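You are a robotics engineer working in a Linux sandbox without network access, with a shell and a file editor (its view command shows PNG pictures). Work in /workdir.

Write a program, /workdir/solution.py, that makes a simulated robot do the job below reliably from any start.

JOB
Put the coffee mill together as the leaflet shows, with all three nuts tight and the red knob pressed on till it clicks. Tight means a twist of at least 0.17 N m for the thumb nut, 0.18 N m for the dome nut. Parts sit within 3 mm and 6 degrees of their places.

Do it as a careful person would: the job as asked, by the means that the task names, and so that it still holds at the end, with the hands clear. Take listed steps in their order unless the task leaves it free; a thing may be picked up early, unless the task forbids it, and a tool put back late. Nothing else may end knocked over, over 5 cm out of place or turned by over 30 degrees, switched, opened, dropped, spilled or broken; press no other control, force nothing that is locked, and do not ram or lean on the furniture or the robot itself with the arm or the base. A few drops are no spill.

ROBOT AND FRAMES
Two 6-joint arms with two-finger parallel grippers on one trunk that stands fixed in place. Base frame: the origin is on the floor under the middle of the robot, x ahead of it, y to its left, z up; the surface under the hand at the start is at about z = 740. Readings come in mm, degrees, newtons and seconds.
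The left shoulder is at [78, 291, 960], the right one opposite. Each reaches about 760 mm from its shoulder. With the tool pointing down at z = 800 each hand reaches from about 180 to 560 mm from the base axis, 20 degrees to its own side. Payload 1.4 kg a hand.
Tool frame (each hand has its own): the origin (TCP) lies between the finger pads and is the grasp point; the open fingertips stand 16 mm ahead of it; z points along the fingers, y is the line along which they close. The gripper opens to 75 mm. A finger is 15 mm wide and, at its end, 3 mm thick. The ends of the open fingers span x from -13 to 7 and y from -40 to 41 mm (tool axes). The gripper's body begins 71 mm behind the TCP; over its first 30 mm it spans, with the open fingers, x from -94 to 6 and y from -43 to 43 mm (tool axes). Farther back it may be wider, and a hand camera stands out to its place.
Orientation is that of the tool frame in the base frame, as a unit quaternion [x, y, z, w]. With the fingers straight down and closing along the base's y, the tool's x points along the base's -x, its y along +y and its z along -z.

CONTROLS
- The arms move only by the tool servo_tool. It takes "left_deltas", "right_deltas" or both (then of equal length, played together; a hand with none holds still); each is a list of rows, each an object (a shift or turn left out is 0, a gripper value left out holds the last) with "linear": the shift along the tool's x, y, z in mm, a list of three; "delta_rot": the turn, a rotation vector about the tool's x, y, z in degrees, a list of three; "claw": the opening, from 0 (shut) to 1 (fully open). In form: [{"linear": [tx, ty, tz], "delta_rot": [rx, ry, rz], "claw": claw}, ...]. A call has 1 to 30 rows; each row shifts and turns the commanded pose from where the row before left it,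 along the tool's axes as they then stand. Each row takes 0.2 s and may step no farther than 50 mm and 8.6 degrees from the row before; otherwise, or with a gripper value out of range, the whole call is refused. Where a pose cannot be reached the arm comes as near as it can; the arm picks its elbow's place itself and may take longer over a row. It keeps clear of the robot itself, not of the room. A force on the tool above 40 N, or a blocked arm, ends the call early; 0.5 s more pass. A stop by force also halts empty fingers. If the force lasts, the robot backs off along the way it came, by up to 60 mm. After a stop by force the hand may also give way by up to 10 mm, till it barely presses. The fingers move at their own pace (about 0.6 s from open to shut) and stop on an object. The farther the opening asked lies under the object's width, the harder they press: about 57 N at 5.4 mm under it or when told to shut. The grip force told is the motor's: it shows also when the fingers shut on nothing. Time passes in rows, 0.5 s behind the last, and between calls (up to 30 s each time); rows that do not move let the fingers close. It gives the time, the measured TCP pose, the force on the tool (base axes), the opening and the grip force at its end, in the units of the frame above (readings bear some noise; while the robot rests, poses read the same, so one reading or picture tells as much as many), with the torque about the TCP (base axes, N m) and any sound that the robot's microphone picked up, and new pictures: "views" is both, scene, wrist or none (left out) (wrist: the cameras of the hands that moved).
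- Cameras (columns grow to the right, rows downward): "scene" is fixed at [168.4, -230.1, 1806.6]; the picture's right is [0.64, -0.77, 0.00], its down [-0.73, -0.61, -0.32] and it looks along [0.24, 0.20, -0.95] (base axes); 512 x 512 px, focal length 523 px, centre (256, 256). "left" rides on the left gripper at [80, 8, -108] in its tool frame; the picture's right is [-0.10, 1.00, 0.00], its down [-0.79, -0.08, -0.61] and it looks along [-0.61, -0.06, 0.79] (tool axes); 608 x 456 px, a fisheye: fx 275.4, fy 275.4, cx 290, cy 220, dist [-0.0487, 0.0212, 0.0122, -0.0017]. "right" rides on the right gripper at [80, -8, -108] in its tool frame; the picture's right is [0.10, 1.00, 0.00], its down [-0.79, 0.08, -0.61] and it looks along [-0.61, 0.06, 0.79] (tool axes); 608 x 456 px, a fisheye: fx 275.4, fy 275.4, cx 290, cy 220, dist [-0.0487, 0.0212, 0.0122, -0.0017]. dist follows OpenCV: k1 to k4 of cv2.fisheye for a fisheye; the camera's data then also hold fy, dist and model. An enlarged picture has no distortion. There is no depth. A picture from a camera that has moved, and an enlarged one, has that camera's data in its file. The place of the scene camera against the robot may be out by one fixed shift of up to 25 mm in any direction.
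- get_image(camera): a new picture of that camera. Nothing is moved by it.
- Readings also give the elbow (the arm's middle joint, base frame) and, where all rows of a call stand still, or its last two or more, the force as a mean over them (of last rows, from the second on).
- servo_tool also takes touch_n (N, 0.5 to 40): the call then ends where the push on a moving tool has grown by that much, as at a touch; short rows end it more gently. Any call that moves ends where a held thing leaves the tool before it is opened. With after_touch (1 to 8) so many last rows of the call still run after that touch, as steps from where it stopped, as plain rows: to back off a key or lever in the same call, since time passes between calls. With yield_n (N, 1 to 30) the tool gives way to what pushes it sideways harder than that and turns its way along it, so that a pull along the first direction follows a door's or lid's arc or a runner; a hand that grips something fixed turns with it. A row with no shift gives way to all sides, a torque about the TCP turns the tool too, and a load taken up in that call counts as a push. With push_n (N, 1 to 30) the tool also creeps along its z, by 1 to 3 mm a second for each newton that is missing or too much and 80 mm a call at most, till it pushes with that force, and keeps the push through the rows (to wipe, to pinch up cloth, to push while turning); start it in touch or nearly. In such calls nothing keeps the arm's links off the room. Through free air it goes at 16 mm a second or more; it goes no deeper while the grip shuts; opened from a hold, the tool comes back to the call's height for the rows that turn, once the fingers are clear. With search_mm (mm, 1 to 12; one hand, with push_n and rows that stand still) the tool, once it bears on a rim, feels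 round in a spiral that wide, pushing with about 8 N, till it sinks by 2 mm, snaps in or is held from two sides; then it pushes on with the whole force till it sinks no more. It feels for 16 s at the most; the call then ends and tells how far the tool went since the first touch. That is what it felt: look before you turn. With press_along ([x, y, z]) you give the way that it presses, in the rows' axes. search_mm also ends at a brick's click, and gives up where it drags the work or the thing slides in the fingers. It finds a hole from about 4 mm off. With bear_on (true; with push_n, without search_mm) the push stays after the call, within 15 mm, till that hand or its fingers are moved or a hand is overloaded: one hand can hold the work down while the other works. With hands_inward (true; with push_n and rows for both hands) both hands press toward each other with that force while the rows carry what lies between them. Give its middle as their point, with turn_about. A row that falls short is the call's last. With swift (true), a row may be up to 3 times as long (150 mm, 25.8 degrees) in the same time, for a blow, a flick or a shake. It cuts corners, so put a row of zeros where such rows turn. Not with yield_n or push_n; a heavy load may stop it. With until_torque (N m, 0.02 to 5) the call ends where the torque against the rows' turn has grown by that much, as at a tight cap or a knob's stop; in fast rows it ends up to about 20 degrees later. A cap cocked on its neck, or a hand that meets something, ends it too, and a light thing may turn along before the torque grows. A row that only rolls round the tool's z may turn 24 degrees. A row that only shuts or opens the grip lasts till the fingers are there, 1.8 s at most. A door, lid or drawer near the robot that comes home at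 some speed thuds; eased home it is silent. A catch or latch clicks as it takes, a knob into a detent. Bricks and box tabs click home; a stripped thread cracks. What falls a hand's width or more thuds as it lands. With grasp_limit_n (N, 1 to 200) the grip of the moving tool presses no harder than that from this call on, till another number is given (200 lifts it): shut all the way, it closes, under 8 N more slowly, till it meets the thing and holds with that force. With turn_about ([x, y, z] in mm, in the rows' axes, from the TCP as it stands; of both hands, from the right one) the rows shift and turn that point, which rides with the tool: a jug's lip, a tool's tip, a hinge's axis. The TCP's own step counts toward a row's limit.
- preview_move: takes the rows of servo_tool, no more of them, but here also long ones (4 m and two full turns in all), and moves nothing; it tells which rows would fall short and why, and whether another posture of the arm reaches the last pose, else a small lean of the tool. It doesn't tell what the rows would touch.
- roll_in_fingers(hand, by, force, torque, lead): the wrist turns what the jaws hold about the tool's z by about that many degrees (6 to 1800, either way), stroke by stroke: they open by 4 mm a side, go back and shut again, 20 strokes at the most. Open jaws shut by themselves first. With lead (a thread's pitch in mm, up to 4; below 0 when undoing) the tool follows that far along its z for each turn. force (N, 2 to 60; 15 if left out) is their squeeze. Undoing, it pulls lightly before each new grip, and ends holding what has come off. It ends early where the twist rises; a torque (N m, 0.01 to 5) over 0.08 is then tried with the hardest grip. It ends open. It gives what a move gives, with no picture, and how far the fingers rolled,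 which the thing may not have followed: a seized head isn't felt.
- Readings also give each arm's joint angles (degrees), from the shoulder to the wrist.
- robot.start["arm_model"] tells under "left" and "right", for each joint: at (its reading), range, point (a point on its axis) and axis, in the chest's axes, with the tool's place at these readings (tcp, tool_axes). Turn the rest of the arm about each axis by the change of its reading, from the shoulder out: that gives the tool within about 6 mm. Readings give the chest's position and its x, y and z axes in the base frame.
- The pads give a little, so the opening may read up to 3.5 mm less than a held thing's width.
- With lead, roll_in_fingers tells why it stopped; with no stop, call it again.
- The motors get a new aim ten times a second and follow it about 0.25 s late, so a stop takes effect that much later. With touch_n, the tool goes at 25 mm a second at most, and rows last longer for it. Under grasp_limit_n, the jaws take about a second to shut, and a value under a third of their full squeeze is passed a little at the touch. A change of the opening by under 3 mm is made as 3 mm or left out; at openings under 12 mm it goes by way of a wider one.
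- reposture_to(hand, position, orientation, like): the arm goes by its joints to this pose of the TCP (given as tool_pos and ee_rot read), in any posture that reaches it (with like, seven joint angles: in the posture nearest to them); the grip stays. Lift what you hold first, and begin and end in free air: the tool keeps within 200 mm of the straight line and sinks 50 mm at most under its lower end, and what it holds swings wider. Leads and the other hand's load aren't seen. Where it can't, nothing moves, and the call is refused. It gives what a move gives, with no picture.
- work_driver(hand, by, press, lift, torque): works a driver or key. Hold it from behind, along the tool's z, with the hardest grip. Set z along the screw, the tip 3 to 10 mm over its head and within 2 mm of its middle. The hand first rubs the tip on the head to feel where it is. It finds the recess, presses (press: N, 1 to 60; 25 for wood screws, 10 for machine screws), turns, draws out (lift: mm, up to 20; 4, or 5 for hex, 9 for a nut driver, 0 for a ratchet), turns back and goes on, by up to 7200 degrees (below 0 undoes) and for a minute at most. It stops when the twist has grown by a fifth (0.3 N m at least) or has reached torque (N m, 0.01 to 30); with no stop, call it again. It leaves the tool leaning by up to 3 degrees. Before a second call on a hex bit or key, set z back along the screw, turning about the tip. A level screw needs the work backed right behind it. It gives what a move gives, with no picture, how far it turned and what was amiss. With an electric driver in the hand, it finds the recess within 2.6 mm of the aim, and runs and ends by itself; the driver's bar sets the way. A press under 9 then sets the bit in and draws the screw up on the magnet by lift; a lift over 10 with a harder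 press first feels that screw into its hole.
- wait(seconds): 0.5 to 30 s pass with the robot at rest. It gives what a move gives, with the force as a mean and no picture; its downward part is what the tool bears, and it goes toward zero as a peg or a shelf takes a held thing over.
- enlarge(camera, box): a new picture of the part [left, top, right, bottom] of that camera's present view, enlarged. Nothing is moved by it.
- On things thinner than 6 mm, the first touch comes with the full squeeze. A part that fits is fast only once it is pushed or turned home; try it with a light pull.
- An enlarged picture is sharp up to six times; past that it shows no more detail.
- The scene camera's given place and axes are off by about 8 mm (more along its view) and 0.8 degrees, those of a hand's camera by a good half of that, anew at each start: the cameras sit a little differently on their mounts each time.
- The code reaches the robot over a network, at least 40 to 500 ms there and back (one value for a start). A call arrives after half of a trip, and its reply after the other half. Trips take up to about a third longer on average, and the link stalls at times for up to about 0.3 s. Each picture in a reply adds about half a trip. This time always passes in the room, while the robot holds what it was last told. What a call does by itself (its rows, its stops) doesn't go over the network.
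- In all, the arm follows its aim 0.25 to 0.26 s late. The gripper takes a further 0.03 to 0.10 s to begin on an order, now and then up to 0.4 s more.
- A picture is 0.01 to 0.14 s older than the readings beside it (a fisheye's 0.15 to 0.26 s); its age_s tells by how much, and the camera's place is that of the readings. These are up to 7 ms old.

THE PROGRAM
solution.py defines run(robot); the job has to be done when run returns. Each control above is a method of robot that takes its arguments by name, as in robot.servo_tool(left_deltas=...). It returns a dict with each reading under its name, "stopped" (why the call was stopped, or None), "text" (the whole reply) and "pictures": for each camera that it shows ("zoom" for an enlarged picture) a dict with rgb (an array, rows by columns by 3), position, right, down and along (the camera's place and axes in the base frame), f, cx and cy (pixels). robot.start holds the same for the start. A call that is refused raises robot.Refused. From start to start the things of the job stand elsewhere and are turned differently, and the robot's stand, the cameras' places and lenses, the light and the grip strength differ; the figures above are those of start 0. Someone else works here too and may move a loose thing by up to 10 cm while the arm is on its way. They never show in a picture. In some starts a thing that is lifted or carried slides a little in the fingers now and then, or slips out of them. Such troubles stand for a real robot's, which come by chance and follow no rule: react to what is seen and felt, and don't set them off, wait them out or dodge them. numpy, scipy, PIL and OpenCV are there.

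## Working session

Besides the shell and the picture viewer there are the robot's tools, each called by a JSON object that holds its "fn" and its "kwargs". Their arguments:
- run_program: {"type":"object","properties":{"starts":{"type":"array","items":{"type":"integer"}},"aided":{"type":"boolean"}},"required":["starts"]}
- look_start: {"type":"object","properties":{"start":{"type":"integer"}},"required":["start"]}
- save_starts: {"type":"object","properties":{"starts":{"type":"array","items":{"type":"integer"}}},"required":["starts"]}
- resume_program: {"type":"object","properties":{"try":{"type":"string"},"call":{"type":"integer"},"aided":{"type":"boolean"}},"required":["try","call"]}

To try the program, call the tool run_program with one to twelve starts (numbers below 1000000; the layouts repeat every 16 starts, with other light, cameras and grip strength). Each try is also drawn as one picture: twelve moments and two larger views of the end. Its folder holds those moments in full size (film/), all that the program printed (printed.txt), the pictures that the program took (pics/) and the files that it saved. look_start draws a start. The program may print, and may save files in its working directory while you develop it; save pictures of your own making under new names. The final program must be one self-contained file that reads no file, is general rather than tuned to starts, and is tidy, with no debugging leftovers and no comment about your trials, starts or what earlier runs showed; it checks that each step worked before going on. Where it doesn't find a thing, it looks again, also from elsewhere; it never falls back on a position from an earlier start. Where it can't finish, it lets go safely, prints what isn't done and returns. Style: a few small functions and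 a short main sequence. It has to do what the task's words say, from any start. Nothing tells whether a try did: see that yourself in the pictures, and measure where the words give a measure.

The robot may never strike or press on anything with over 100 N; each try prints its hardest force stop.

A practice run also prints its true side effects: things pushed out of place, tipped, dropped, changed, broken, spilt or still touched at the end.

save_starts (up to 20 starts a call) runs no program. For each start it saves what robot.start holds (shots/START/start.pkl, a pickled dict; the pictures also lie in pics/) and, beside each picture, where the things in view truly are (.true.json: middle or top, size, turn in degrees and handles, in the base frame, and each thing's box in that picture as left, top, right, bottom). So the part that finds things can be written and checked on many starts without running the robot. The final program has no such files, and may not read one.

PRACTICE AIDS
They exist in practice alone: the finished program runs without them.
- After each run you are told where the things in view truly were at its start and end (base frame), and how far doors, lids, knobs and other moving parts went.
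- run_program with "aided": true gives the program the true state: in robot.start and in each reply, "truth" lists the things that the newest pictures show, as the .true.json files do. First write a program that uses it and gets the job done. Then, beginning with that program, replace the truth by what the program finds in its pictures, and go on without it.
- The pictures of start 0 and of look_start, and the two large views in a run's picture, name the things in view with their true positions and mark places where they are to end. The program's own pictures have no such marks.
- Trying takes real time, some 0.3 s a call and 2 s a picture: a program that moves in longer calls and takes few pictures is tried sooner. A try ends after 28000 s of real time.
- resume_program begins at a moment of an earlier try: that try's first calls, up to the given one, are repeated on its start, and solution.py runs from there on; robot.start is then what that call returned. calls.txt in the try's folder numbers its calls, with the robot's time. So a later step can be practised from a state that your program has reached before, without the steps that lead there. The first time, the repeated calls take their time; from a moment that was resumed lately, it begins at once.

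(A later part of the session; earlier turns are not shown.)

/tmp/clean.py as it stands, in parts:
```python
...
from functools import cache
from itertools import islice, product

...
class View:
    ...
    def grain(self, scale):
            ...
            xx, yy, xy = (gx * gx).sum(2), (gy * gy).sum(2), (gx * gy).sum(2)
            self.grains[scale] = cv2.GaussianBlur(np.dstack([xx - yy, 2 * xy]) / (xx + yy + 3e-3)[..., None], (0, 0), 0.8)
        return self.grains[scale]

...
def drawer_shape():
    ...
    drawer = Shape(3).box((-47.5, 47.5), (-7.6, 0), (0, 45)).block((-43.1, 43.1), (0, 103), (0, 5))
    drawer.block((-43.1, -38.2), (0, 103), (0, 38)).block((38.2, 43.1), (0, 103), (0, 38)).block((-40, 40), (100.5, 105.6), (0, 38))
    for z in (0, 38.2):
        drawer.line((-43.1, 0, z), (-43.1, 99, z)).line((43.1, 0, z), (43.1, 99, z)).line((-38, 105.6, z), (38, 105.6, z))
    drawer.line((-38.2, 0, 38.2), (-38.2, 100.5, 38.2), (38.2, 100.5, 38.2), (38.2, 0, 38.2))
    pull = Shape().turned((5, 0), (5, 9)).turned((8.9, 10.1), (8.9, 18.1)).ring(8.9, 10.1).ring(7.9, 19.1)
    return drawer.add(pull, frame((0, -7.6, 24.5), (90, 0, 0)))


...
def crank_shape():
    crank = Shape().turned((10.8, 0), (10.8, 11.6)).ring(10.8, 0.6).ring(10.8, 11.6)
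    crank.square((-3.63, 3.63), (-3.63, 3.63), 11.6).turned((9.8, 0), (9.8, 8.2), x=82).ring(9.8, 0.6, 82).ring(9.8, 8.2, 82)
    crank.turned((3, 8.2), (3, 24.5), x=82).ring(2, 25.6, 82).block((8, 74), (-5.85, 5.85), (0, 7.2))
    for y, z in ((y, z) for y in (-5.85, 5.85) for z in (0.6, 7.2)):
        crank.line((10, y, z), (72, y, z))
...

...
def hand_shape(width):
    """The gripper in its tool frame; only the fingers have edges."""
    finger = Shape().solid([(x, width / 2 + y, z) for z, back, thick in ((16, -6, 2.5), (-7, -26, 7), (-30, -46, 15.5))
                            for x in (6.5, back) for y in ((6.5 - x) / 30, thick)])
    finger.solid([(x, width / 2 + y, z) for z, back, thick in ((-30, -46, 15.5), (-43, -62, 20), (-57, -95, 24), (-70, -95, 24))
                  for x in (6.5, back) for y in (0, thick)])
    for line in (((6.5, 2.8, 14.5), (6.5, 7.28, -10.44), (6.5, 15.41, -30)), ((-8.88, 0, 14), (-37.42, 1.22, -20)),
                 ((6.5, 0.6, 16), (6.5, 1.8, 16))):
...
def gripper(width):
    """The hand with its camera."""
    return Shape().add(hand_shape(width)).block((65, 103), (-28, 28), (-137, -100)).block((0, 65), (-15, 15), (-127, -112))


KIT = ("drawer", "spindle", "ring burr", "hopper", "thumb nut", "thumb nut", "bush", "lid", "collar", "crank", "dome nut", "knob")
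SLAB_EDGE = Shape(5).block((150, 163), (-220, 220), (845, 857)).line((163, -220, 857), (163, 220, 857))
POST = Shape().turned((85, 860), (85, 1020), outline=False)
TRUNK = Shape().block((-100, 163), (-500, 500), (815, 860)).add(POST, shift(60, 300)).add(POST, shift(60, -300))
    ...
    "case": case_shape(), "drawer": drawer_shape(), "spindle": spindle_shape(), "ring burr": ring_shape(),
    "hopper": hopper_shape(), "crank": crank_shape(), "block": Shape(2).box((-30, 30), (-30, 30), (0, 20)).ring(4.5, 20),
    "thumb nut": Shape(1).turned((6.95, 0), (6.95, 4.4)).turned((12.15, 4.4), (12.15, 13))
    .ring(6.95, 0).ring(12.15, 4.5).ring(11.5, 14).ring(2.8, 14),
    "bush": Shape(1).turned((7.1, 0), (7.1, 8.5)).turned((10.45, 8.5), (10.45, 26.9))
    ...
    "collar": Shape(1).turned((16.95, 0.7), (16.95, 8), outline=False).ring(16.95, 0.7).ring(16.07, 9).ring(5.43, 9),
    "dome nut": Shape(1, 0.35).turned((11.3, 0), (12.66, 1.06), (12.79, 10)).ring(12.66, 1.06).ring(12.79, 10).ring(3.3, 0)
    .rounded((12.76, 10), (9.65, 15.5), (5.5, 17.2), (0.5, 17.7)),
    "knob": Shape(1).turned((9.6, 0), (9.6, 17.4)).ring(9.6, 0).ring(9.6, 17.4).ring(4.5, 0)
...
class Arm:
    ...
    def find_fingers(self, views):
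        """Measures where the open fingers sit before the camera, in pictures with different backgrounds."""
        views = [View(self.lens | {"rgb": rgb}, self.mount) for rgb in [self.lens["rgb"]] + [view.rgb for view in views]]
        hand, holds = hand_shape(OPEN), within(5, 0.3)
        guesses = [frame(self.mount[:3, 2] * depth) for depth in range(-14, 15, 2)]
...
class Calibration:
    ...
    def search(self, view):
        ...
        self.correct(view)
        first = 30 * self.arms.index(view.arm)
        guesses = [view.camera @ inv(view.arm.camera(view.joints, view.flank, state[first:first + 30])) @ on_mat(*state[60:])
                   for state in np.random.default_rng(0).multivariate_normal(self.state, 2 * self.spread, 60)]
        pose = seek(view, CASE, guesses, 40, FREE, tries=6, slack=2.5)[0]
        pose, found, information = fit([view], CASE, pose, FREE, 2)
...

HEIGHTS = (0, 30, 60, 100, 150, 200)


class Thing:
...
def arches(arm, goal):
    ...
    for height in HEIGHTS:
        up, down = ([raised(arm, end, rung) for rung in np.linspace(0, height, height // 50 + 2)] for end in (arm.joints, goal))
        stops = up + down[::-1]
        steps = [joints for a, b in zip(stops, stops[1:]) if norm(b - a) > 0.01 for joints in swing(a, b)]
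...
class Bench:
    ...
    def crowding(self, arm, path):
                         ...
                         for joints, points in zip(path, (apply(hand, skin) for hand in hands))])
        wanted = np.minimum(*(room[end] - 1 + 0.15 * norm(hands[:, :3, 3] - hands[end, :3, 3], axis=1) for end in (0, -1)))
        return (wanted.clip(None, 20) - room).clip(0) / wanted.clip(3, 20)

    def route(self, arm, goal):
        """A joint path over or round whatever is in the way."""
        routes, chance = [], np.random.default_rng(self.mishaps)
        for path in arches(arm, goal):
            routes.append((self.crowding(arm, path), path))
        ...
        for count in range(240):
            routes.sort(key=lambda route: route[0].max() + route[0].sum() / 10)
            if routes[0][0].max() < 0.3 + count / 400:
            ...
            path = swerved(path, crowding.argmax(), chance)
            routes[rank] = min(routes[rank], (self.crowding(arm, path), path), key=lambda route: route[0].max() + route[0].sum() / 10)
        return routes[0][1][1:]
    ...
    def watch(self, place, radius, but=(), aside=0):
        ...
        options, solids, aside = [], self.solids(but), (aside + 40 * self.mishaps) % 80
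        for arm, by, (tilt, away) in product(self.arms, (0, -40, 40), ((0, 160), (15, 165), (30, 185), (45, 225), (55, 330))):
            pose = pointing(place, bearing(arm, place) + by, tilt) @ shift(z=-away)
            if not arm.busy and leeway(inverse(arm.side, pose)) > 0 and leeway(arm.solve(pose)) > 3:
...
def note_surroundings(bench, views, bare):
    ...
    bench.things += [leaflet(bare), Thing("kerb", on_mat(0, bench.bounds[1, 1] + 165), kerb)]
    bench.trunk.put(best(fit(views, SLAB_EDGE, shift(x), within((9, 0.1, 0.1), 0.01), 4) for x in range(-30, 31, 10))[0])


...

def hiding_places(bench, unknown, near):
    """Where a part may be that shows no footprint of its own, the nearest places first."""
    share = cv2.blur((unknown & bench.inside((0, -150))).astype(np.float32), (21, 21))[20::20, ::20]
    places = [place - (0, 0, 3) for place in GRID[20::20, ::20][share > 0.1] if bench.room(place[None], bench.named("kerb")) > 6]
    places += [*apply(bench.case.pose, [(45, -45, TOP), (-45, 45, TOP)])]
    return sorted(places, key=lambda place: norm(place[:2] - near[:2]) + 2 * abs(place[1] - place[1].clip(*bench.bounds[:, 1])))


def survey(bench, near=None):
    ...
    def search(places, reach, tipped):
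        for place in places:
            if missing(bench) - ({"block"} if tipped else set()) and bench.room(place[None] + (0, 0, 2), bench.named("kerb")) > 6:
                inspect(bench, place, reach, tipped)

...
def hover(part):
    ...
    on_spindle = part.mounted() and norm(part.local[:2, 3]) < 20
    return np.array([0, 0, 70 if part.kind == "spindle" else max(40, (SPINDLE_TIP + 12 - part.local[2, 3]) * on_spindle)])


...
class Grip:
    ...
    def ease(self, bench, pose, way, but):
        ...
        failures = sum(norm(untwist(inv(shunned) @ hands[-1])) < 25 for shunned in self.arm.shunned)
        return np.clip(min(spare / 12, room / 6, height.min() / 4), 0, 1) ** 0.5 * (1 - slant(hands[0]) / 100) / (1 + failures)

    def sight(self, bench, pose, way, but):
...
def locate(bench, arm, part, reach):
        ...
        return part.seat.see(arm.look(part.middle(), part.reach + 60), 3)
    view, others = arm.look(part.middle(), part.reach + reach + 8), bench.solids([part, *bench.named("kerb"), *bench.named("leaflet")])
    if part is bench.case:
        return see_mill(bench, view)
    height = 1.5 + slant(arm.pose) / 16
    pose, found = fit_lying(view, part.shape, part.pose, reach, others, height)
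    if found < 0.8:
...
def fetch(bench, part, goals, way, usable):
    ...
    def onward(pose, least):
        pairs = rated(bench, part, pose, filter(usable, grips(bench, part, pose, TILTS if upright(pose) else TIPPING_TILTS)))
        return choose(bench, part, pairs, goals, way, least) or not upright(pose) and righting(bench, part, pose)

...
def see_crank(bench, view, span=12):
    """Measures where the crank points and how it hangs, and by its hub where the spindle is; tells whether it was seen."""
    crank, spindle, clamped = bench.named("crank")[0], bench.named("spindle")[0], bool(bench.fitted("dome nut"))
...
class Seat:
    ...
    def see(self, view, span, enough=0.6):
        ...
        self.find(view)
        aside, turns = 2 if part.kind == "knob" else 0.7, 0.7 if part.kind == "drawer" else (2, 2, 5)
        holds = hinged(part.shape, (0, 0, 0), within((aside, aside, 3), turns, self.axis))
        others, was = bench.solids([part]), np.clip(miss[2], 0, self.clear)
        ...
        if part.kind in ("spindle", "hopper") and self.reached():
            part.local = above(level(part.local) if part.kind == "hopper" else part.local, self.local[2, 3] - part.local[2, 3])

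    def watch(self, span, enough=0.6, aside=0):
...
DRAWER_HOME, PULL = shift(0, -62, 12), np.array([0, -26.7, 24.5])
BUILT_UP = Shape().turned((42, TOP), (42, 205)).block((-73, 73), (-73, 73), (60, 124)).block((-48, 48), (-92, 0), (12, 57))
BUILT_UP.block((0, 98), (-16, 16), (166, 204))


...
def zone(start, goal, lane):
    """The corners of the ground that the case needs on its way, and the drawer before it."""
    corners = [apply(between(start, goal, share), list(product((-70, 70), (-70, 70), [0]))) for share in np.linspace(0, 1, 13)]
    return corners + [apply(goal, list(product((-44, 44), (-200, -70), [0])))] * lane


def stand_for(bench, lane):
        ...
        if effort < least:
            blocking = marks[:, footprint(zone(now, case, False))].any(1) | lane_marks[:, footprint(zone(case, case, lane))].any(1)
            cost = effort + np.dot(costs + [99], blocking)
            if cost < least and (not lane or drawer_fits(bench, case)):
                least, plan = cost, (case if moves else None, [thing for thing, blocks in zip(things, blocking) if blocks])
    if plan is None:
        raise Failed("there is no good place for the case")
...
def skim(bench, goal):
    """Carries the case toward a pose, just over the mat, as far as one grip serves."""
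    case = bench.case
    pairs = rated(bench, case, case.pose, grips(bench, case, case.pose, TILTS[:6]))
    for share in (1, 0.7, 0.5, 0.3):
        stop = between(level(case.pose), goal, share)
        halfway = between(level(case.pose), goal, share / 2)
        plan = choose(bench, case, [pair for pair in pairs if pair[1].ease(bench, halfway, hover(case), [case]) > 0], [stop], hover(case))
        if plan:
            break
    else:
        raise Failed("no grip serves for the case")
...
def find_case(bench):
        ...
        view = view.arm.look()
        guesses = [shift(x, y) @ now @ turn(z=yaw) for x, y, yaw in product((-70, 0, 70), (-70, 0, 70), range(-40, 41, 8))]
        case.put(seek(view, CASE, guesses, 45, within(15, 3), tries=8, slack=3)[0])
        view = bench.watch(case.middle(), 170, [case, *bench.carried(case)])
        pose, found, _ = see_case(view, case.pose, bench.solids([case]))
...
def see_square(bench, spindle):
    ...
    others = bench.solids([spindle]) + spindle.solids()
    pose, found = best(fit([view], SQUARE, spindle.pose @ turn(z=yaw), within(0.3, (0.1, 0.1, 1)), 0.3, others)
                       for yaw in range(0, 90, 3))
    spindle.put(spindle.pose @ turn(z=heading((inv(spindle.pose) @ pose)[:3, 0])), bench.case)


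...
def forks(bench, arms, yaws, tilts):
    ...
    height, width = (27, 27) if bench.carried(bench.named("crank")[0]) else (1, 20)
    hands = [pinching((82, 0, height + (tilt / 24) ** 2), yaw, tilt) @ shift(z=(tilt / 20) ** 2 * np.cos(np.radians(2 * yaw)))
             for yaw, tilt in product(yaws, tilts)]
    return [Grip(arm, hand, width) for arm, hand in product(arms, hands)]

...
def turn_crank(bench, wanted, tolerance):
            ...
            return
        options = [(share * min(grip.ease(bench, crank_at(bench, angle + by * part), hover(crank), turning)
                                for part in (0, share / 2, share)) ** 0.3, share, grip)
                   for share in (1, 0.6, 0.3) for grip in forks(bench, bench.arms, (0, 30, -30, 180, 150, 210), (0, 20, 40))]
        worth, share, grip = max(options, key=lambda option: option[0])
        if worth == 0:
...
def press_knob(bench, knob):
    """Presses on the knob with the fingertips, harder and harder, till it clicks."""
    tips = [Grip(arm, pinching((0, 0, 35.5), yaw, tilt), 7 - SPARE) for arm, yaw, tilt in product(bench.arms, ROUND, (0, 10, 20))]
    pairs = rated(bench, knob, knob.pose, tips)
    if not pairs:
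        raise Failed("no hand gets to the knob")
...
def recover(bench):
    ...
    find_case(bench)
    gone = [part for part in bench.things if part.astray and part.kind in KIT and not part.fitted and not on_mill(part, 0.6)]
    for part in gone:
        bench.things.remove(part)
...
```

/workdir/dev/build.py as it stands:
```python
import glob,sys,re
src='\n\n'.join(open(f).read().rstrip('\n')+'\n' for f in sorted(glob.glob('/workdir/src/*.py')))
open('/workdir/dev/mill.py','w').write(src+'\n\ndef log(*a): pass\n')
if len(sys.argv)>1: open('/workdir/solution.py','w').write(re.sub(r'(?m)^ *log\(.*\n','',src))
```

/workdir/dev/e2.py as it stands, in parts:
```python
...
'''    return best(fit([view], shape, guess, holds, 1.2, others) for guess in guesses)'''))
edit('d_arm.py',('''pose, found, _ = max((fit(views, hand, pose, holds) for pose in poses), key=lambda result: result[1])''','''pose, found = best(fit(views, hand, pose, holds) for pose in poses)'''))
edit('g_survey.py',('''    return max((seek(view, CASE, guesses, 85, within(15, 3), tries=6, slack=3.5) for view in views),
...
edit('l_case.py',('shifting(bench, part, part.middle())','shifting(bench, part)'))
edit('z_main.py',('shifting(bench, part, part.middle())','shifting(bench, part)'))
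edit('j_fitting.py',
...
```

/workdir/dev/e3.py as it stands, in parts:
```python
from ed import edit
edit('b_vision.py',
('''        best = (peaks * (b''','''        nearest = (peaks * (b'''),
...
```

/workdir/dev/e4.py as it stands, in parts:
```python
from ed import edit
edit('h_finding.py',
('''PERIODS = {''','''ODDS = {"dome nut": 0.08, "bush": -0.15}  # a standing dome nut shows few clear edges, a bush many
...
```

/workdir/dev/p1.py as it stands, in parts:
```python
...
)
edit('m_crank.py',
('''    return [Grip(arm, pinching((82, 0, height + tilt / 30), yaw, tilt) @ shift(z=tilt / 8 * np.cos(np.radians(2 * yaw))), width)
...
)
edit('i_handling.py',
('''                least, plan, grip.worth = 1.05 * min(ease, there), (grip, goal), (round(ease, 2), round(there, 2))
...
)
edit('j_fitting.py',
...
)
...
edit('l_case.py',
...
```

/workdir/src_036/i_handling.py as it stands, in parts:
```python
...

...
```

```bash
cd /workdir; cp -r src src_039pre; cd dev; python - <<'E'
from ed import edit
edit('b_vision.py',
("""            self.grains[scale] = cv2.GaussianBlur(np.dstack([xx - yy, 2 * xy]) / (xx + yy + 3e-3)[..., None], (0, 0), 0.8)
""","""            doubled = np.dstack([xx - yy, 2 * xy]) / (xx + yy + 3e-3)[..., None]
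            self.grains[scale] = cv2.GaussianBlur(doubled, (0, 0), 0.8)
"""))
edit('c_parts.py',
("""    drawer.block((-43.1, -38.2), (0, 103), (0, 38)).block((38.2, 43.1), (0, 103), (0, 38)).block((-40, 40), (100.5, 105.6), (0, 38))
""","""    drawer.block((-43.1, -38.2), (0, 103), (0, 38)).block((38.2, 43.1), (0, 103), (0, 38))
    drawer.block((-40, 40), (100.5, 105.6), (0, 38))
"""),
("""        drawer.line((-43.1, 0, z), (-43.1, 99, z)).line((43.1, 0, z), (43.1, 99, z)).line((-38, 105.6, z), (38, 105.6, z))
""","""        drawer.line((-43.1, 0, z), (-43.1, 99, z)).line((43.1, 0, z), (43.1, 99, z))
        drawer.line((-38, 105.6, z), (38, 105.6, z))
"""),
("""    crank.square((-3.63, 3.63), (-3.63, 3.63), 11.6).turned((9.8, 0), (9.8, 8.2), x=82).ring(9.8, 0.6, 82).ring(9.8, 8.2, 82)
""","""    crank.square((-3.63, 3.63), (-3.63, 3.63), 11.6)
    crank.turned((9.8, 0), (9.8, 8.2), x=82).ring(9.8, 0.6, 82).ring(9.8, 8.2, 82)
"""),
("""    finger = Shape().solid([(x, width / 2 + y, z) for z, back, thick in ((16, -6, 2.5), (-7, -26, 7), (-30, -46, 15.5))
                            for x in (6.5, back) for y in ((6.5 - x) / 30, thick)])
    finger.solid([(x, width / 2 + y, z) for z, back, thick in ((-30, -46, 15.5), (-43, -62, 20), (-57, -95, 24), (-70, -95, 24))
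                  for x in (6.5, back) for y in (0, thick)])
""","""    cuts = ((16, -6, 2.5), (-7, -26, 7), (-30, -46, 15.5), (-43, -62, 20), (-57, -95, 24), (-70, -95, 24))
    finger = Shape().solid([(x, width / 2 + y, z) for z, back, thick in cuts[:3]
                            for x in (6.5, back) for y in ((6.5 - x) / 30, thick)])
    finger.solid([(x, width / 2 + y, z) for z, back, thick in cuts[2:] for x in (6.5, back) for y in (0, thick)])
"""),
("""    return Shape().add(hand_shape(width)).block((65, 103), (-28, 28), (-137, -100)).block((0, 65), (-15, 15), (-127, -112))
""","""    hand = Shape().add(hand_shape(width))
    return hand.block((65, 103), (-28, 28), (-137, -100)).block((0, 65), (-15, 15), (-127, -112))
"""),
("""KIT = ("drawer", "spindle", "ring burr", "hopper", "thumb nut", "thumb nut", "bush", "lid", "collar", "crank", "dome nut", "knob")
""","""KIT = ("drawer", "spindle", "ring burr", "hopper", "thumb nut", "thumb nut", "bush", "lid", "collar", "crank",
       "dome nut", "knob")
"""),
("""    "hopper": hopper_shape(), "crank": crank_shape(), "block": Shape(2).box((-30, 30), (-30, 30), (0, 20)).ring(4.5, 20),
""","""    "hopper": hopper_shape(), "crank": crank_shape(),
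    "block": Shape(2).box((-30, 30), (-30, 30), (0, 20)).ring(4.5, 20),
"""),
("""    "dome nut": Shape(1, 0.35).turned((11.3, 0), (12.66, 1.06), (12.79, 10)).ring(12.66, 1.06).ring(12.79, 10).ring(3.3, 0)
    .rounded(""","""    "dome nut": Shape(1, 0.35).turned((11.3, 0), (12.66, 1.06), (12.79, 10)).ring(12.66, 1.06).ring(12.79, 10)
    .ring(3.3, 0).rounded("""))
edit('d_arm.py',
("""        views = [View(self.lens | {"rgb": rgb}, self.mount) for rgb in [self.lens["rgb"]] + [view.rgb for view in views]]
""","""        views = [View(self.lens, self.mount)] + [View(self.lens | {"rgb": view.rgb}, self.mount) for view in views]
"""))
edit('e_calibration.py',
("""        first = 30 * self.arms.index(view.arm)
        guesses = [view.camera @ inv(view.arm.camera(view.joints, view.flank, state[first:first + 30])) @ on_mat(*state[60:])
                   for state in np.random.default_rng(0).multivariate_normal(self.state, 2 * self.spread, 60)]
""","""        own = np.arange(30) + 30 * self.arms.index(view.arm)
        guesses = [view.camera @ inv(view.arm.camera(view.joints, view.flank, state[own])) @ on_mat(*state[60:])
                   for state in np.random.default_rng(0).multivariate_normal(self.state, 2 * self.spread, 60)]
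"""))
edit('f_world.py',
("""        up, down = ([raised(arm, end, rung) for rung in np.linspace(0, height, height // 50 + 2)] for end in (arm.joints, goal))
""","""        rungs = np.linspace(0, height, height // 50 + 2)
        up, down = ([raised(arm, end, rung) for rung in rungs] for end in (arm.joints, goal))
"""),
("""        wanted = np.minimum(*(room[end] - 1 + 0.15 * norm(hands[:, :3, 3] - hands[end, :3, 3], axis=1) for end in (0, -1)))
""","""        places = hands[:, :3, 3]
        wanted = np.minimum(*(room[end] - 1 + 0.15 * norm(places - places[end], axis=1) for end in (0, -1)))
"""),
("""        routes, chance = [], np.random.default_rng(self.mishaps)
""","""        def trouble(route):
            return route[0].max() + route[0].sum() / 10

        routes, chance = [], np.random.default_rng(self.mishaps)
"""),
("routes.sort(key=lambda route: route[0].max() + route[0].sum() / 10)","routes.sort(key=trouble)"),
("(self.crowding(arm, path), path), key=lambda route: route[0].max() + route[0].sum() / 10)","(self.crowding(arm, path), path), key=trouble)"),
("""        for arm, by, (tilt, away) in product(self.arms, (0, -40, 40), ((0, 160), (15, 165), (30, 185), (45, 225), (55, 330))):
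""","""        for arm, by, (tilt, away) in product(self.arms, (0, -40, 40), VANTAGES):
"""),
("""HEIGHTS = (0, 30, 60, 100, 150, 200)
""","""HEIGHTS = (0, 30, 60, 100, 150, 200)
VANTAGES = ((0, 160), (15, 165), (30, 185), (45, 225), (55, 330))  # a looking hand's tilt and distance
"""))
edit('h_finding.py',
("""    bench.trunk.put(best(fit(views, SLAB_EDGE, shift(x), within((9, 0.1, 0.1), 0.01), 4) for x in range(-30, 31, 10))[0])
""","""    fits = [fit(views, SLAB_EDGE, shift(x), within((9, 0.1, 0.1), 0.01), 4) for x in range(-30, 31, 10)]
    bench.trunk.put(best(fits)[0])
"""),
("""def hiding_places(bench, unknown, near):
""","""def vacant(bench, place):
    \"\"\"Tells whether no known thing stands at a place.\"\"\"
    return bench.room(place[None], bench.named("kerb")) > 6


def hiding_places(bench, unknown, near):
"""),
("""    places = [place - (0, 0, 3) for place in GRID[20::20, ::20][share > 0.1] if bench.room(place[None], bench.named("kerb")) > 6]
""","""    places = [place - (0, 0, 3) for place in GRID[20::20, ::20][share > 0.1] if vacant(bench, place)]
"""),
("""    return sorted(places, key=lambda place: norm(place[:2] - near[:2]) + 2 * abs(place[1] - place[1].clip(*bench.bounds[:, 1])))
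""","""    sides = bench.bounds[:, 1]
    return sorted(places, key=lambda place: norm(place[:2] - near[:2]) + 2 * abs(place[1] - place[1].clip(*sides)))
"""),
("""            if missing(bench) - ({"block"} if tipped else set()) and bench.room(place[None] + (0, 0, 2), bench.named("kerb")) > 6:
""","""            if missing(bench) - ({"block"} if tipped else set()) and vacant(bench, place + (0, 0, 2)):
"""))
edit('i_handling.py',
("""    return np.array([0, 0, 70 if part.kind == "spindle" else max(40, (SPINDLE_TIP + 12 - part.local[2, 3]) * on_spindle)])
""","""    height = 70 if part.kind == "spindle" else max(40, (SPINDLE_TIP + 12 - part.local[2, 3]) * on_spindle)
    return np.array([0, 0, height])
"""),
("""        return np.clip(min(spare / 12, room / 6, height.min() / 4), 0, 1) ** 0.5 * (1 - slant(hands[0]) / 100) / (1 + failures)
""","""        margin = np.clip(min(spare / 12, room / 6, height.min() / 4), 0, 1)
        return margin ** 0.5 * (1 - slant(hands[0]) / 100) / (1 + failures)
"""),
("""    view, others = arm.look(part.middle(), part.reach + reach + 8), bench.solids([part, *bench.named("kerb"), *bench.named("leaflet")])
    if part is bench.case:
        return see_mill(bench, view)
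    height = 1.5 + slant(arm.pose) / 16
""","""    view = arm.look(part.middle(), part.reach + reach + 8)
    if part is bench.case:
        return see_mill(bench, view)
    others, height = bench.solids([part, *bench.named("kerb"), *bench.named("leaflet")]), 1.5 + slant(arm.pose) / 16
"""),
("""        pairs = rated(bench, part, pose, filter(usable, grips(bench, part, pose, TILTS if upright(pose) else TIPPING_TILTS)))
""","""        tilts = TILTS if upright(pose) else TIPPING_TILTS
        pairs = rated(bench, part, pose, filter(usable, grips(bench, part, pose, tilts)))
"""))
edit('j_fitting.py',
('''"""Measures where the crank points and how it hangs, and by its hub where the spindle is; tells whether it was seen."""''',
 '''"""Measures how the crank points and hangs, and by its hub where the spindle is; tells whether it was seen."""'''),
("""            part.local = above(level(part.local) if part.kind == "hopper" else part.local, self.local[2, 3] - part.local[2, 3])
""","""            stance = level(part.local) if part.kind == "hopper" else part.local
            part.local = above(stance, self.local[2, 3] - stance[2, 3])
"""),
("""        aside, turns = 2 if part.kind == "knob" else 0.7, 0.7 if part.kind == "drawer" else (2, 2, 5)
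""","""        aside = 2 if part.kind == "knob" else 0.7
        turns = 0.7 if part.kind == "drawer" else (2, 2, 5)
"""))
edit('l_case.py',
("""BUILT_UP = Shape().turned((42, TOP), (42, 205)).block((-73, 73), (-73, 73), (60, 124)).block((-48, 48), (-92, 0), (12, 57))
BUILT_UP.block((0, 98), (-16, 16), (166, 204))
""","""BUILT_UP = Shape().turned((42, TOP), (42, 205)).block((-73, 73), (-73, 73), (60, 124))
BUILT_UP.block((-48, 48), (-92, 0), (12, 57)).block((0, 98), (-16, 16), (166, 204))
"""),
("""    corners = [apply(between(start, goal, share), list(product((-70, 70), (-70, 70), [0]))) for share in np.linspace(0, 1, 13)]
    return corners + [apply(goal, list(product((-44, 44), (-200, -70), [0])))] * lane
""","""    plinth, before = list(product((-70, 70), (-70, 70), [0])), list(product((-44, 44), (-200, -70), [0]))
    corners = [apply(between(start, goal, share), plinth) for share in np.linspace(0, 1, 13)]
    return corners + [apply(goal, before)] * lane
"""),
("""            blocking = marks[:, footprint(zone(now, case, False))].any(1) | lane_marks[:, footprint(zone(case, case, lane))].any(1)
""","""            blocking = marks[:, footprint(zone(now, case, False))].any(1)
            blocking |= lane_marks[:, footprint(zone(case, case, lane))].any(1)
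"""),
("""                least, plan = cost, (case if moves else None, [thing for thing, blocks in zip(things, blocking) if blocks])
""","""                least, plan = cost, (case if moves else None, list(compress(things, blocking)))
"""),
("""        plan = choose(bench, case, [pair for pair in pairs if pair[1].ease(bench, halfway, hover(case), [case]) > 0], [stop], hover(case))
        if plan:
            break
""","""        passing = [(ease, grip) for ease, grip in pairs if grip.ease(bench, halfway, hover(case), [case]) > 0]
        if plan := choose(bench, case, passing, [stop], hover(case)):
            break
"""),
("""    case = bench.case
    view, now = bench.watch(case.middle(), 170, [case, *bench.carried(case)]), on_mat(*case.pose[:2, 3], heading(case.pose[:3, 0]))
""","""    case = bench.case
    view = bench.watch(case.middle(), 170, [case, *bench.carried(case)])
    now = on_mat(*case.pose[:2, 3], heading(case.pose[:3, 0]))
"""),
("""        guesses = [shift(x, y) @ now @ turn(z=yaw) for x, y, yaw in product((-70, 0, 70), (-70, 0, 70), range(-40, 41, 8))]
""","""        guesses = [shift(x, y) @ now @ turn(z=yaw)
                   for x, y, yaw in product((-70, 0, 70), (-70, 0, 70), range(-40, 41, 8))]
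"""))
edit('a_geometry.py',("from itertools import islice, product","from itertools import compress, islice, product"))
edit('m_crank.py',
("""    hands = [pinching((82, 0, height + (tilt / 24) ** 2), yaw, tilt) @ shift(z=(tilt / 20) ** 2 * np.cos(np.radians(2 * yaw)))
             for yaw, tilt in product(yaws, tilts)]
""","""    hands = [pinching((82, 0, height + (tilt / 24) ** 2), yaw, tilt)
             @ shift(z=(tilt / 20) ** 2 * np.cos(np.radians(2 * yaw))) for yaw, tilt in product(yaws, tilts)]
"""),
("""        options = [(share * min(grip.ease(bench, crank_at(bench, angle + by * part), hover(crank), turning)
                                for part in (0, share / 2, share)) ** 0.3, share, grip)
                   for share in (1, 0.6, 0.3) for grip in forks(bench, bench.arms, (0, 30, -30, 180, 150, 210), (0, 20, 40))]
""","""        ways = product((1, 0.6, 0.3), forks(bench, bench.arms, (0, 30, -30, 180, 150, 210), (0, 20, 40)))
        options = [(share * min(grip.ease(bench, crank_at(bench, angle + by * part), hover(crank), turning)
                                for part in (0, share / 2, share)) ** 0.3, share, grip) for share, grip in ways]
"""),
("""    tips = [Grip(arm, pinching((0, 0, 35.5), yaw, tilt), 7 - SPARE) for arm, yaw, tilt in product(bench.arms, ROUND, (0, 10, 20))]
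""","""    tips = [Grip(arm, pinching((0, 0, 35.5), yaw, tilt), 7 - SPARE)
            for arm, yaw, tilt in product(bench.arms, ROUND, (0, 10, 20))]
"""),
("""    pose, found = best(fit([view], SQUARE, spindle.pose @ turn(z=yaw), within(0.3, (0.1, 0.1, 1)), 0.3, others)
                       for yaw in range(0, 90, 3))
    log("square", Thing("square", spindle.pose, SQUARE), view, pose, found, others)
""","""    pose, _ = best(fit([view], SQUARE, spindle.pose @ turn(z=yaw), within(0.3, (0.1, 0.1, 1)), 0.3, others)
                   for yaw in range(0, 90, 3))
    log("square", Thing("square", spindle.pose, SQUARE), view, pose, _, others)
"""))
edit('z_main.py',
("""    gone = [part for part in bench.things if part.astray and part.kind in KIT and not part.fitted and not on_mill(part, 0.6)]
""","""    astray = [part for part in bench.things if part.astray and part.kind in KIT and not part.fitted]
    gone = [part for part in astray if not on_mill(part, 0.6)]
"""))
E
python - <<'E'
import re,glob,ast
src='\n\n'.join(open(f).read().rstrip('\n')+'\n' for f in sorted(glob.glob('/workdir/src/*.py')))
src=re.sub(r'(?m)^ *log\(.*\n','',src); open('/tmp/clean.py','w').write(src)
for i,l in enumerate(src.split('\n')):
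    if len(l)>120: print(i+1,len(l),l[:60])
t=ast.parse(src)
# unused locals / args / globals
for f in ast.walk(t):
    if isinstance(f,ast.FunctionDef):
        st={n.id for n in ast.walk(f) if isinstance(n,ast.Name) and isinstance(n.ctx,ast.Store)}|{a.arg for a in f.args.args}
        ld={n.id for n in ast.walk(f) if isinstance(n,ast.Name) and isinstance(n.ctx,ast.Load)}
        u=st-ld-{'_','self'}
        if u: print('unused in',f.name,u)
ld={n.id for n in ast.walk(t) if isinstance(n,ast.Name) and isinstance(n.ctx,ast.Load)}|{n.attr for n in ast.walk(t) if isinstance(n,ast.Attribute) and isinstance(n.ctx,ast.Load)}
for n in ast.walk(t):
    if isinstance(n,(ast.FunctionDef,ast.ClassDef)) and n.name not in ld and not n.name.startswith('__'): print('unused def',n.name)
    if isinstance(n,ast.Attribute) and isinstance(n.ctx,ast.Store) and n.attr not in ld: print('unused attr',n.attr)
for n in t.body:
    if isinstance(n,ast.Assign):
        for m in ast.walk(n):
            if isinstance(m,ast.Name) and isinstance(m.ctx,ast.Store) and m.id not in ld: print('unused global',m.id)
print(len(src.split('\n')))
E
```

```text
1771 122             guesses = [pose for guess, by in product(guesses
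unused def run
2564
```

```bash
cd /workdir/dev; python - <<'E'
from ed import edit
edit('j_fitting.py',
("""            guesses = [pose for guess, by in product(guesses, range(-10, 11, 2)) for pose in drooping(guess @ turn(z=by))]
            guesses = likeliest(view, part.shape, guesses, 12, others)
""","""            turned = [guess @ turn(z=by) for guess, by in product(guesses, range(-10, 11, 2))]
            guesses = likeliest(view, part.shape, [pose for guess in turned for pose in drooping(guess)], 12, others)
"""))
E
python nuts.py 038; tail -40 /workdir/runs/038_start42/printed.txt
```

```text
038_start32
   thumb (h0.1) s13 s16 s16 (h0.3) 21 21 37 40 (h0.3)
   thumb (h1.5) s10 s8 s11 (h1.6) 23 30 33 34 (h0.7)
   dome !! !! (h-0.9) SLIP (h-0.3) 11 11 16 33 17 13 15 43 16 24 8 1 3 -2 3 (h0.5) -6 9 1 -2 4 -1 -1 7 3 5 2 0 6 7 9 (h-0.6) 4 0 1 1 -2 6 0 4 1 1 -2 30 35 34 54 (h-0.4)
038_start33
   thumb (h0.3) s12 s15 SLIP (h1.6) 46 49 18 53 (h0.8)
   thumb s8 s21 (h0.6) s20 (h0.7) 23 22 27 30 (h0.7)
   dome (h0.1) s11 s16 s17 (h-0.7) 17 33 64 21 (h-0.4)
038_start34
   thumb s14 (h2.0) s11 s21 (h2.5) 23 44 49 22 (h0.7)
   thumb s5 (h0.1) s15 s19 (h-0.0) 21 25 24 36 (h0.6)
   dome (h0.4) s7 s14 s14 (h0.1) 47 52 28 59 !! (h-0.3) s17 s16 (h0.2) 27 53 65 31 (h0.2)
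038_start37
   thumb s3 (h1.2) s24 s26 (h1.1) 28 42 61 28 (h0.7)
   thumb s-1 s0 s14 (h-0.7) (h-0.6) 30 29 33 36 (h0.9)
   dome (h0.9) s12 s12 SLIP (h0.4) 30 -3 4 3 2 1 -3 1 -2 6 1 -5 -3 3 -2 (h0.8) 3 3 1 4 3 3 2 9 20 35 60 34 (h0.2)
038_start39
   thumb (h-0.1) s8 s5 s4 (h0.0) 41 46 20 51 (h0.7)
   thumb s8 s17 (h0.9) s15 (h1.1) 27 31 31 33 (h0.1)
   dome s5 (h0.2) s8 s7 (h-0.4) 19 18 30 52 !! (h-0.5) s7 s0 (h-0.3) 21 17 39 23 23 41 (h0.0)
038_start40
   thumb s13 (h1.2) s13 s23 (h1.1) 39 23 (h1.0) 46 45 (h1.3)
   thumb s10 s4 s9 s23 (h0.2) 16 20 24 26 27 27 (h0.5)
   dome (h0.8) s12 s13 SLIP (h0.4) 36 23 19 28 (h0.1)
038_start41
   thumb (h1.1) s12 s18 s16 (h0.8) 23 54 44 15 (h0.4)
   thumb s5 (h1.1) s0 SLIP (h2.1) 5 -3 -1 -2 -4 10 4 (h2.0) 7 9 11 18 17 23 8 (h2.3) 16 19 23 17 18 27 24 (h2.4) 26 31 (h1.5)
   dome (h1.6) s8 s16 s19 (h0.2) 19 54 55 27 (h-0.3)
038_start42
   thumb s11 s9 s7 (h0.9) (h0.9) 44 34 29 55 (h0.6)
   thumb s-1 s10 s19 s23 (h1.0) 17 25 24 25 26 24 (h0.8) 28 (h1.0)
   dome (h0.3) s7 s15 s13 (h-0.3) 43 34 64 (h-0.3)
038_start43
   thumb s14 s15 (h1.3) s16 (h1.0) 21 45 55 43 !! (h0.4) s17 s13 (h0.2) 26 46 48 33 !! (h0.3) s14 s15 s11 (h0.2) 16 56 45 32 (h0.9)
   thumb s3 s4 s17 s16 (h1.3) 17 21 16 22 (h1.2) 19 27 32 23 (h0.2)
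   dome (h0.5) s7 s15 s19 (h-0.1) 43 72 SLIP (h-0.7) 34 (h1.5)
038_start44
   thumb s5 s21 (h-0.0) s24 (h-0.0) 30 49 30 20 (h0.4)
   thumb s3 (h1.2) s2 SLIP (h0.7) 17 10 10 18 36 34 29 (h0.6)
   dome s-1 (h0.5) s11 s15 (h-0.6) 24 49 26 40 (h0.0)
038_start45
   thumb (h0.2) s9 s16 s18 (h-0.0) 37 47 29 41 (h0.7)
   thumb s-1 s12 (h1.3) s19 (h1.1) 18 21 20 22 24 (h1.1) 22 26 24 29 (h-0.2)
   dome s14 s13 s4 (h-0.5) (h-1.6) 37 32 50 (h-0.5)
038_start47
   thumb s9 s12 s12 (h0.6) (h0.8) 35 37 51 (h0.6)
   thumb (h0.3) s-2 s14 s16 (h0.1) 16 18 19 23 27 20 28 (h0.6) 29 (h1.0)
   dome (h0.4) s8 s4 SLIP (h-0.1) 35 22 27 SLIP (h-0.1)
[722] !! the dome nut is not where it was <assemble screw_dome_nut __init__ __init__ fetch carry set_down locate>
[875] !! the right arm was held up: stopped in row 3 (right hand): the force on the tool passed its limit at 40 N (the readings are from after the stop); the commanded pose is now the measured one <assemble mount_knob __init__ fetch pick_up take approach move settle nudge send>
[963] !! the knob is not on the mill <assemble mount_knob press_knob approach locate see>
[989] !! the knob is not on the mill <assemble mount_knob watch see>
[1000] !! the knob is not on the mill <assemble mount_knob watch see>
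['The mill is together.\n'] cpu 408
```

```bash
cd /workdir/dev; sleep 420; cat mock0.txt | tail -n +4; echo; cat mock1.txt | tail -n +4; pgrep -f mock.py
```

```text
3 STAND[ 389 -130]-134['dome nut'] carry:dome nut/l0>0@[290 150] skim/r0x1 STAND[ 390 -130]-134=[] drawe/r0 push/r4^-90 STAND[ 390 -130]-134=[] spind/r0 ring /r24 hoppe/r24 thumb/r0 <70> thumb/r0 <120> bush/r0 lid/l32 colla/r0 crank/r0 hold0.49 crank-108 fork6^4 dome /r0 route5!0.12 fork86^8 <230> crank94 fork6^-5 carry:knob/r24>54@[ 445 -285] knob/r0 | sim 861 cpu 107
4 STAND[281 -23]-169[] skim/r0x1 STAND[282 -23]-169=[] drawe/r0 push/l12^-180 STAND[282 -23]-169=[] spind/r0 ring /l16 hoppe/l16 carry:thumb nut/r0>0@[ 297 -170] thumb/l0 <115> no thumb nut bush/r0 lid/l8 colla/r0 crank/r0 hold0.30 crank60 fork14^-4 dome /r0 fork86^-57 <230> crank105 fork6^-5 carry:knob/r40>40@[ 322 -173] route2!0.00 carry:knob/r24>54@[ 322 -172] knob/r0 | sim 874 cpu 90
5 STAND[ 369 -107]-114['ring burr'] carry:ring burr/l0>0@[342 145] skim/r0x1 STAND[ 370 -108]-114=[] carry:drawer/r0>0@[265  82] drawe/r16 push/r12^-180 STAND[ 370 -108]-114=[] spind/r0 ring /r16 hoppe/r16 thumb/r0 <85> thumb/r0 <105> bush/r0 lid/l24 colla/r16 crank/r0 hold0.51 crank-48 fork6^-2 dome /r0 route41!0.40 fork86^18 <230> crank109 fork6^-5 carry:knob/r24>54@[ 385 -395] knob/r0 | sim 833 cpu 149
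6 STAND[330  90]-152[] skim/l0x1 STAND[331  90]-152=[] drawe/l0 push/l12^-180 STAND[331  90]-152=[] spind/r16 ring /l24 hoppe/l8 carry:thumb nut/r0>0@[365 -60] thumb/l0 <115> thumb/l0 <75> bush/l0 lid/l0 colla/r16 crank/l8 hold0.67 carry:dome nut/r0>0@[375 -55] dome /l0 route23!0.00 fork86^6 <230> crank-30 fork6^2 carry:knob/r24>54@[ 430 -195] knob/r0 | sim 859 cpu 111

11 STAND[272   5]70['thumb nut'] carry:thumb nut/r16>16@[ 395 -263] skim/r0x1 STAND[273   5]70=[] carry:drawer/l16>16@[ 386 -119] route21!0.20 drawe/r8 push/r4^-90 STAND[273   5]70=[] spind/l8 ring /l16 hoppe/l8 carry:thumb nut/r0>0@[395 -93] thumb/l0 <120> thumb/r0 <120> bush/r0 lid/l0 colla/r0 crank/r0 hold0.36 crank48 fork6^-1 carry:dome nut/r24>24@[327 142] route18!0.09 route27!0.30 dome /l0 fork86^72 <230> crank161 fork35^-34 carry:knob/r8>8@[315 151] route2!0.02 carry:knob/l24>54@[315 152] route2!0.03 knob/l0 | sim 1045 cpu 155
12 STAND[294  36]89['ring burr'] carry:ring burr/r0>0@[ 312 -205] skim/r8x1 STAND[295  36]89=[] drawe/l8 push/l4^-90 STAND[295  36]89=[] spind/r0 ring /r16 hoppe/l8 carry:thumb nut/r0>0@[ 342 -112] thumb/l0 <120> thumb/r0 <105> bush/r8 lid/l32 colla/r8 crank/r0 hold0.32 crank144 fork6^-2 crank57 fork6^-2 dome /l0 route2!0.22 route2!0.24 fork86^59 <235> crank-175 fork6^4 crank-69 fork6^2 carry:knob/r42>36@[ 458 -262] knob/r24 | sim 1011 cpu 132
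13 STAND[399 161]31[] skim/l0x1 STAND[399 160]31=[] drawe/l16 push/r8^-61 STAND[399 160]31=[] spind/l24 ring /l24 hoppe/l8 thumb/l0 <110> carry:thumb nut/l24>24@[370 315] thumb/l0 <90> bush/l16 lid/l0 colla/l40 crank/l0 hold0.53 crank-60 fork14^-2 dome /l0 route3!0.31 fork86^58 <235> crank121 fork14^-13 knob/l48 | sim 796 cpu 97
14 STAND[295 -30]173['crank'] carry:crank/r16>16@[ 279 -204] skim/l0x1 STAND[296 -29]173=[] drawe/l0 push/l8^-119 STAND[296 -29]173=[] spind/r0 ring /l16 hoppe/l16 carry:thumb nut/r0>0@[275 122] thumb/l0 <95> thumb/r0 <120> bush/l8 lid/l16 route1!0.09 route3!0.28 colla/r0 crank/r0 hold0.43 crank24 fork14^2 carry:dome nut/r16>16@[315 117] route2!0.00 dome /r0 fork86^-69 <230> crank96 fork6^-6 knob/r48 | sim 891 cpu 116
12054
12058
```

```bash
cd /workdir/dev; python build.py; grep -n "checkpoint" /workdir/runs/038_start42/log.txt; cat > /workdir/solution.py <<'E'
import sys; sys.path.insert(0,'/workdir/dev')
from dev import *
def probe(b,nut,label):
    stud=tuple(nut.seat.local[:2,3]); arm=max(b.arms,key=lambda arm: stroke(arm.side,b.case.pose,stud))
    s=Screwing(b,nut,arm,stud)
    s.seat.find(arm.look(nut.middle(),85))
    angles=[*s.free_angles(5),*s.free_angles(-5)]; s.ends=np.array([max(angles),min(angles)])
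    s.turn_back(); s.see_nut(); arm.settle(s.hand(s.angle,s.height),1)
    def yaws(): return [(np.round(t['centre'],1).tolist(),t.get('yaw')) for t in ROBOT[0].last.get('truth') or [] if t['name']=='thumb nut']
    peek(label+'a',arm,nut.middle(),30); say(label,arm.side,s.ends,'before',yaws())
    out=[]
    for k in range(3): out.append(round(s.turn_on(s.angle-4,2,width=s.opening),2))
    say('free',out); s.turn_back(); arm.settle(s.hand(s.angle,s.height),1); arm.jaws(0)
    for k in range(10):
        if s.angle-4<s.ends[1]: break
        t=s.turn_on(s.angle-4,2); j=arm.joints[5]; arm.look(nut.middle(),30); say(label,k,t,round(j,1),yaws())
    s.release(); s.turn_to(s.angle,s.height,width=s.opening); arm.move(above(arm.pose,30))
def run(robot):
    robot,b=begin(robot,'038_start42/6')
    nuts=b.fitted('thumb nut'); say([n.local[:3,3] for n in nuts])
    for k,n in enumerate(nuts): attempt(probe,b,n,f'n{k}')
E
grep -n "thumb nut" /workdir/runs/038_start42/log.txt | grep -E "fetch|shut|== done" ; grep -m3 "^\[[0-9]*\] nut " /workdir/runs/038_start42/log.txt; grep "^\[[0-9]*\] nut " /workdir/runs/038_start42/log.txt | cut -c1-130; pgrep -f mock.py; tail -1 mock0.txt; tail -1 mock1.txt
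```

```text
44:== checkpoint 0 86
82:== checkpoint 1 145
119:== checkpoint 2 215
137:== checkpoint 3 248
164:== checkpoint 4 283
233:== checkpoint 5 390
313:== checkpoint 6 529
350:== checkpoint 7 572
370:== checkpoint 8 602
399:== checkpoint 9 632
427:== checkpoint 10 668
512:== checkpoint 11 837
602:== checkpoint 12 1011
168:[285] fetch thumb nut left 0.0 (np.float64(1.0), np.float64(0.84))
171:[298] shut thumb nut 23.7 [ 0.28 -0.    0.5   0.22 -0.02 -0.02]
234:== done thumb nut clock 1030.6
240:[403] shut thumb nut 23.5 [-0.34  0.02 -0.29  0.47 -0.12 -0.5 ]
245:[418] fetch thumb nut left 0.0 (np.float64(1.0), np.float64(0.82))
249:[432] shut thumb nut 23.5 [-0.49 -0.08 -0.74 -0.08 -0.18 -0.33]
314:== done thumb nut clock 1350.7
[318] nut thumb nut #92 found 0.94 moved [-0.   0.  -0.2 -0.   0.  -0. ] at [357.   73.8 847.1] lean 0.2 [-0.    0.01  4.62 -0.01  0.01 -0.  ]
[328] nut thumb nut #94 found 0.92 moved [-0.1  0.1 -0.8 -0.   0.  -0. ] at [356.6  73.1 846.2] lean 0.2 [-0.08  0.08  3.83 -0.01  0.01 -0.  ]
[338] nut thumb nut #96 found 0.92 moved [-0.1  0.1 -0.8 -0.  -0.  -0. ] at [356.2  73.  845.3] lean 0.4 [-0.1   0.08  3.08 -0.02 -0.   -0.  ]
[318] nut thumb nut #92 found 0.94 moved [-0.   0.  -0.2 -0.   0.  -0. ] at [357.   73.8 847.1] lean 0.2 [-0.    0.01  4.62 -0.01 
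[328] nut thumb nut #94 found 0.92 moved [-0.1  0.1 -0.8 -0.   0.  -0. ] at [356.6  73.1 846.2] lean 0.2 [-0.08  0.08  3.83 -0.01 
[338] nut thumb nut #96 found 0.92 moved [-0.1  0.1 -0.8 -0.  -0.  -0. ] at [356.2  73.  845.3] lean 0.4 [-0.1   0.08  3.08 -0.02 
[348] nut thumb nut #98 found 0.92 moved [-0.2  0.1 -0.8 -0.  -0.  -0. ] at [355.7  72.4 844.4] lean 0.5 [-0.16  0.09  2.33 -0.02 
[358] nut thumb nut #100 found 0.90 moved [-0.1  0.3 -0.9 -0.  -0.  -0. ] at [355.1  71.9 843.2] lean 0.6 [-0.11  0.31  1.39 -0.02
[368] nut thumb nut #102 found 0.90 moved [-0.3  0.3 -0.5 -0.  -0.  -0. ] at [353.5  70.7 842.4] lean 0.9 [-0.25  0.28  0.91 -0.02
[378] nut thumb nut #104 found 0.91 moved [-0.2  0.3 -0.  -0.  -0.  -0. ] at [352.6  70.  842.2] lean 0.9 [-0.21  0.26  0.9  -0.03
[380] nut thumb nut #106 found 0.91 moved [-0.3  0.2  0.1 -0.  -0.  -0. ] at [352.5  70.1 842.2] lean 0.9 [-0.25  0.24  0.95 -0.03
[389] nut thumb nut #108 found 0.87 moved [-0.1  0.1 -0.3 -0.  -0.  -0. ] at [353.2  70.9 842.5] lean 1.2 [-0.13  0.06  0.62 -0.01
[448] nut thumb nut #127 found 0.90 moved [ 0.1 -0.1  0.9  0.   0.   0. ] at [389.9 200.2 848.3] lean 0.5 [ 0.09 -0.08  5.18  0.01
[458] nut thumb nut #129 found 0.90 moved [ 0.  -0.  -0.6 -0.   0.   0. ] at [389.9 200.2 847.6] lean 0.6 [ 0.05 -0.02  4.59 -0.  
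[468] nut thumb nut #131 found 0.88 moved [ 0.  -0.  -0.7  0.   0.   0. ] at [390.  200.6 846.9] lean 0.6 [ 0.03 -0.05  3.88  0.01
[478] nut thumb nut #133 found 0.86 moved [ 0.  -0.  -0.9  0.   0.   0. ] at [390.3 200.4 846.2] lean 0.6 [ 0.04 -0.02  3.02  0.01
[488] nut thumb nut #135 found 0.90 moved [ 0.  -0.  -0.6  0.   0.   0. ] at [390.5 200.7 845.4] lean 0.6 [ 0.03 -0.02  2.41  0.01
[498] nut thumb nut #137 found 0.86 moved [ 0.  -0.  -0.8  0.   0.   0. ] at [390.6 200.6 844.9] lean 0.7 [ 0.05 -0.02  1.58  0.  
[508] nut thumb nut #139 found 0.86 moved [ 0.1  0.  -0.6 -0.   0.  -0. ] at [390.7 201.  844.1] lean 0.6 [ 0.07  0.02  1.   -0.  
[519] nut thumb nut #141 found 0.89 moved [ 0.1  0.1 -0.2 -0.   0.  -0. ] at [391.2 201.5 843.8] lean 0.5 [ 0.09  0.11  0.82 -0.  
[528] nut thumb nut #143 found 0.87 moved [ 0.   0.1  0.2  0.   0.  -0. ] at [391.2 201.3 844.1] lean 0.5 [-0.    0.07  1.01  0.01
[797] nut dome nut #250 found 0.88 moved [-0.1  0.4 -0.6 -0.   0.  -0. ] at [372.3 135.9 928.9] lean 0.4 [ 0.37  0.34  5.01 -0.02 
[807] nut dome nut #253 found 0.88 moved [ 0.7  0.  -2.1 -0.   0.  -0. ] at [371.6 135.4 926.8] lean 0.4 [ 0.53  0.07  2.87 -0.   
[817] nut dome nut #256 found 0.90 moved [ 0.4  0.2 -2.6 -0.   0.  -0. ] at [372.1 135.6 924.2] lean 0.4 [ 0.31  0.16  0.32 -0.01 
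[825] nut dome nut #259 found 0.91 moved [-0.1  0.6 -0.6 -0.   0.  -0. ] at [372.  134.9 923.6] lean 0.3 [-0.02  0.36 -0.3  -0.01 
[833] nut dome nut #262 found 0.89 moved [ 0.6  0.7 -0.3 -0.   0.   0. ] at [372.2 136.2 923.3] lean 0.5 [ 0.29 -0.1  -0.33 -0.01 
7 STAND[302  36]-155[] skim/l0x1 STAND[301  35]-155=[] carry:drawer/l0>0@[228 243] route52!0.43 drawe/l0 push/l12^-180 STAND[301  35]-155=[] spind/r16 ring /l24 hoppe/l8 thumb/l0 <120> thumb/l0 <70> bush/r32 lid/l0 colla/l8 crank/r8 route4!0.18 hold0.47 crank-72 fork14^7 carry:dome nut/r0>0@[ 347 -107] route3!0.16 dome /l0 route2!0.00 fork86^67 <235> crank-77 fork6^6 carry:knob/r8>8@[ 273 -117] carry:knob/r24>54@[ 275 -135] route2!0.06 knob/r0 route2!0.00 | sim 973 cpu 135
15 STAND[513 -11]-119[] skim/r24x1 STAND[514 -12]-119=[] drawe/l0 push/l12^0 STAND[374 128]-143[] skim/r24x1 STAND[375 128]-143=[] spind/r24 ring /l24 hoppe/l8 thumb/l0 <115> carry:thumb nut/l24>24@[457 250] thumb/l0 <75> bush/r32 lid/l24 colla/r48 crank/r32 hold0.43 crank132 fork6^-6 carry:dome nut/r0>0@[305 -22] dome /l0 route16!0.04 fork86^-8 <230> crank-13 fork6^5 carry:knob/r24>54@[355 -52] knob/l8 | sim 930 cpu 114
```

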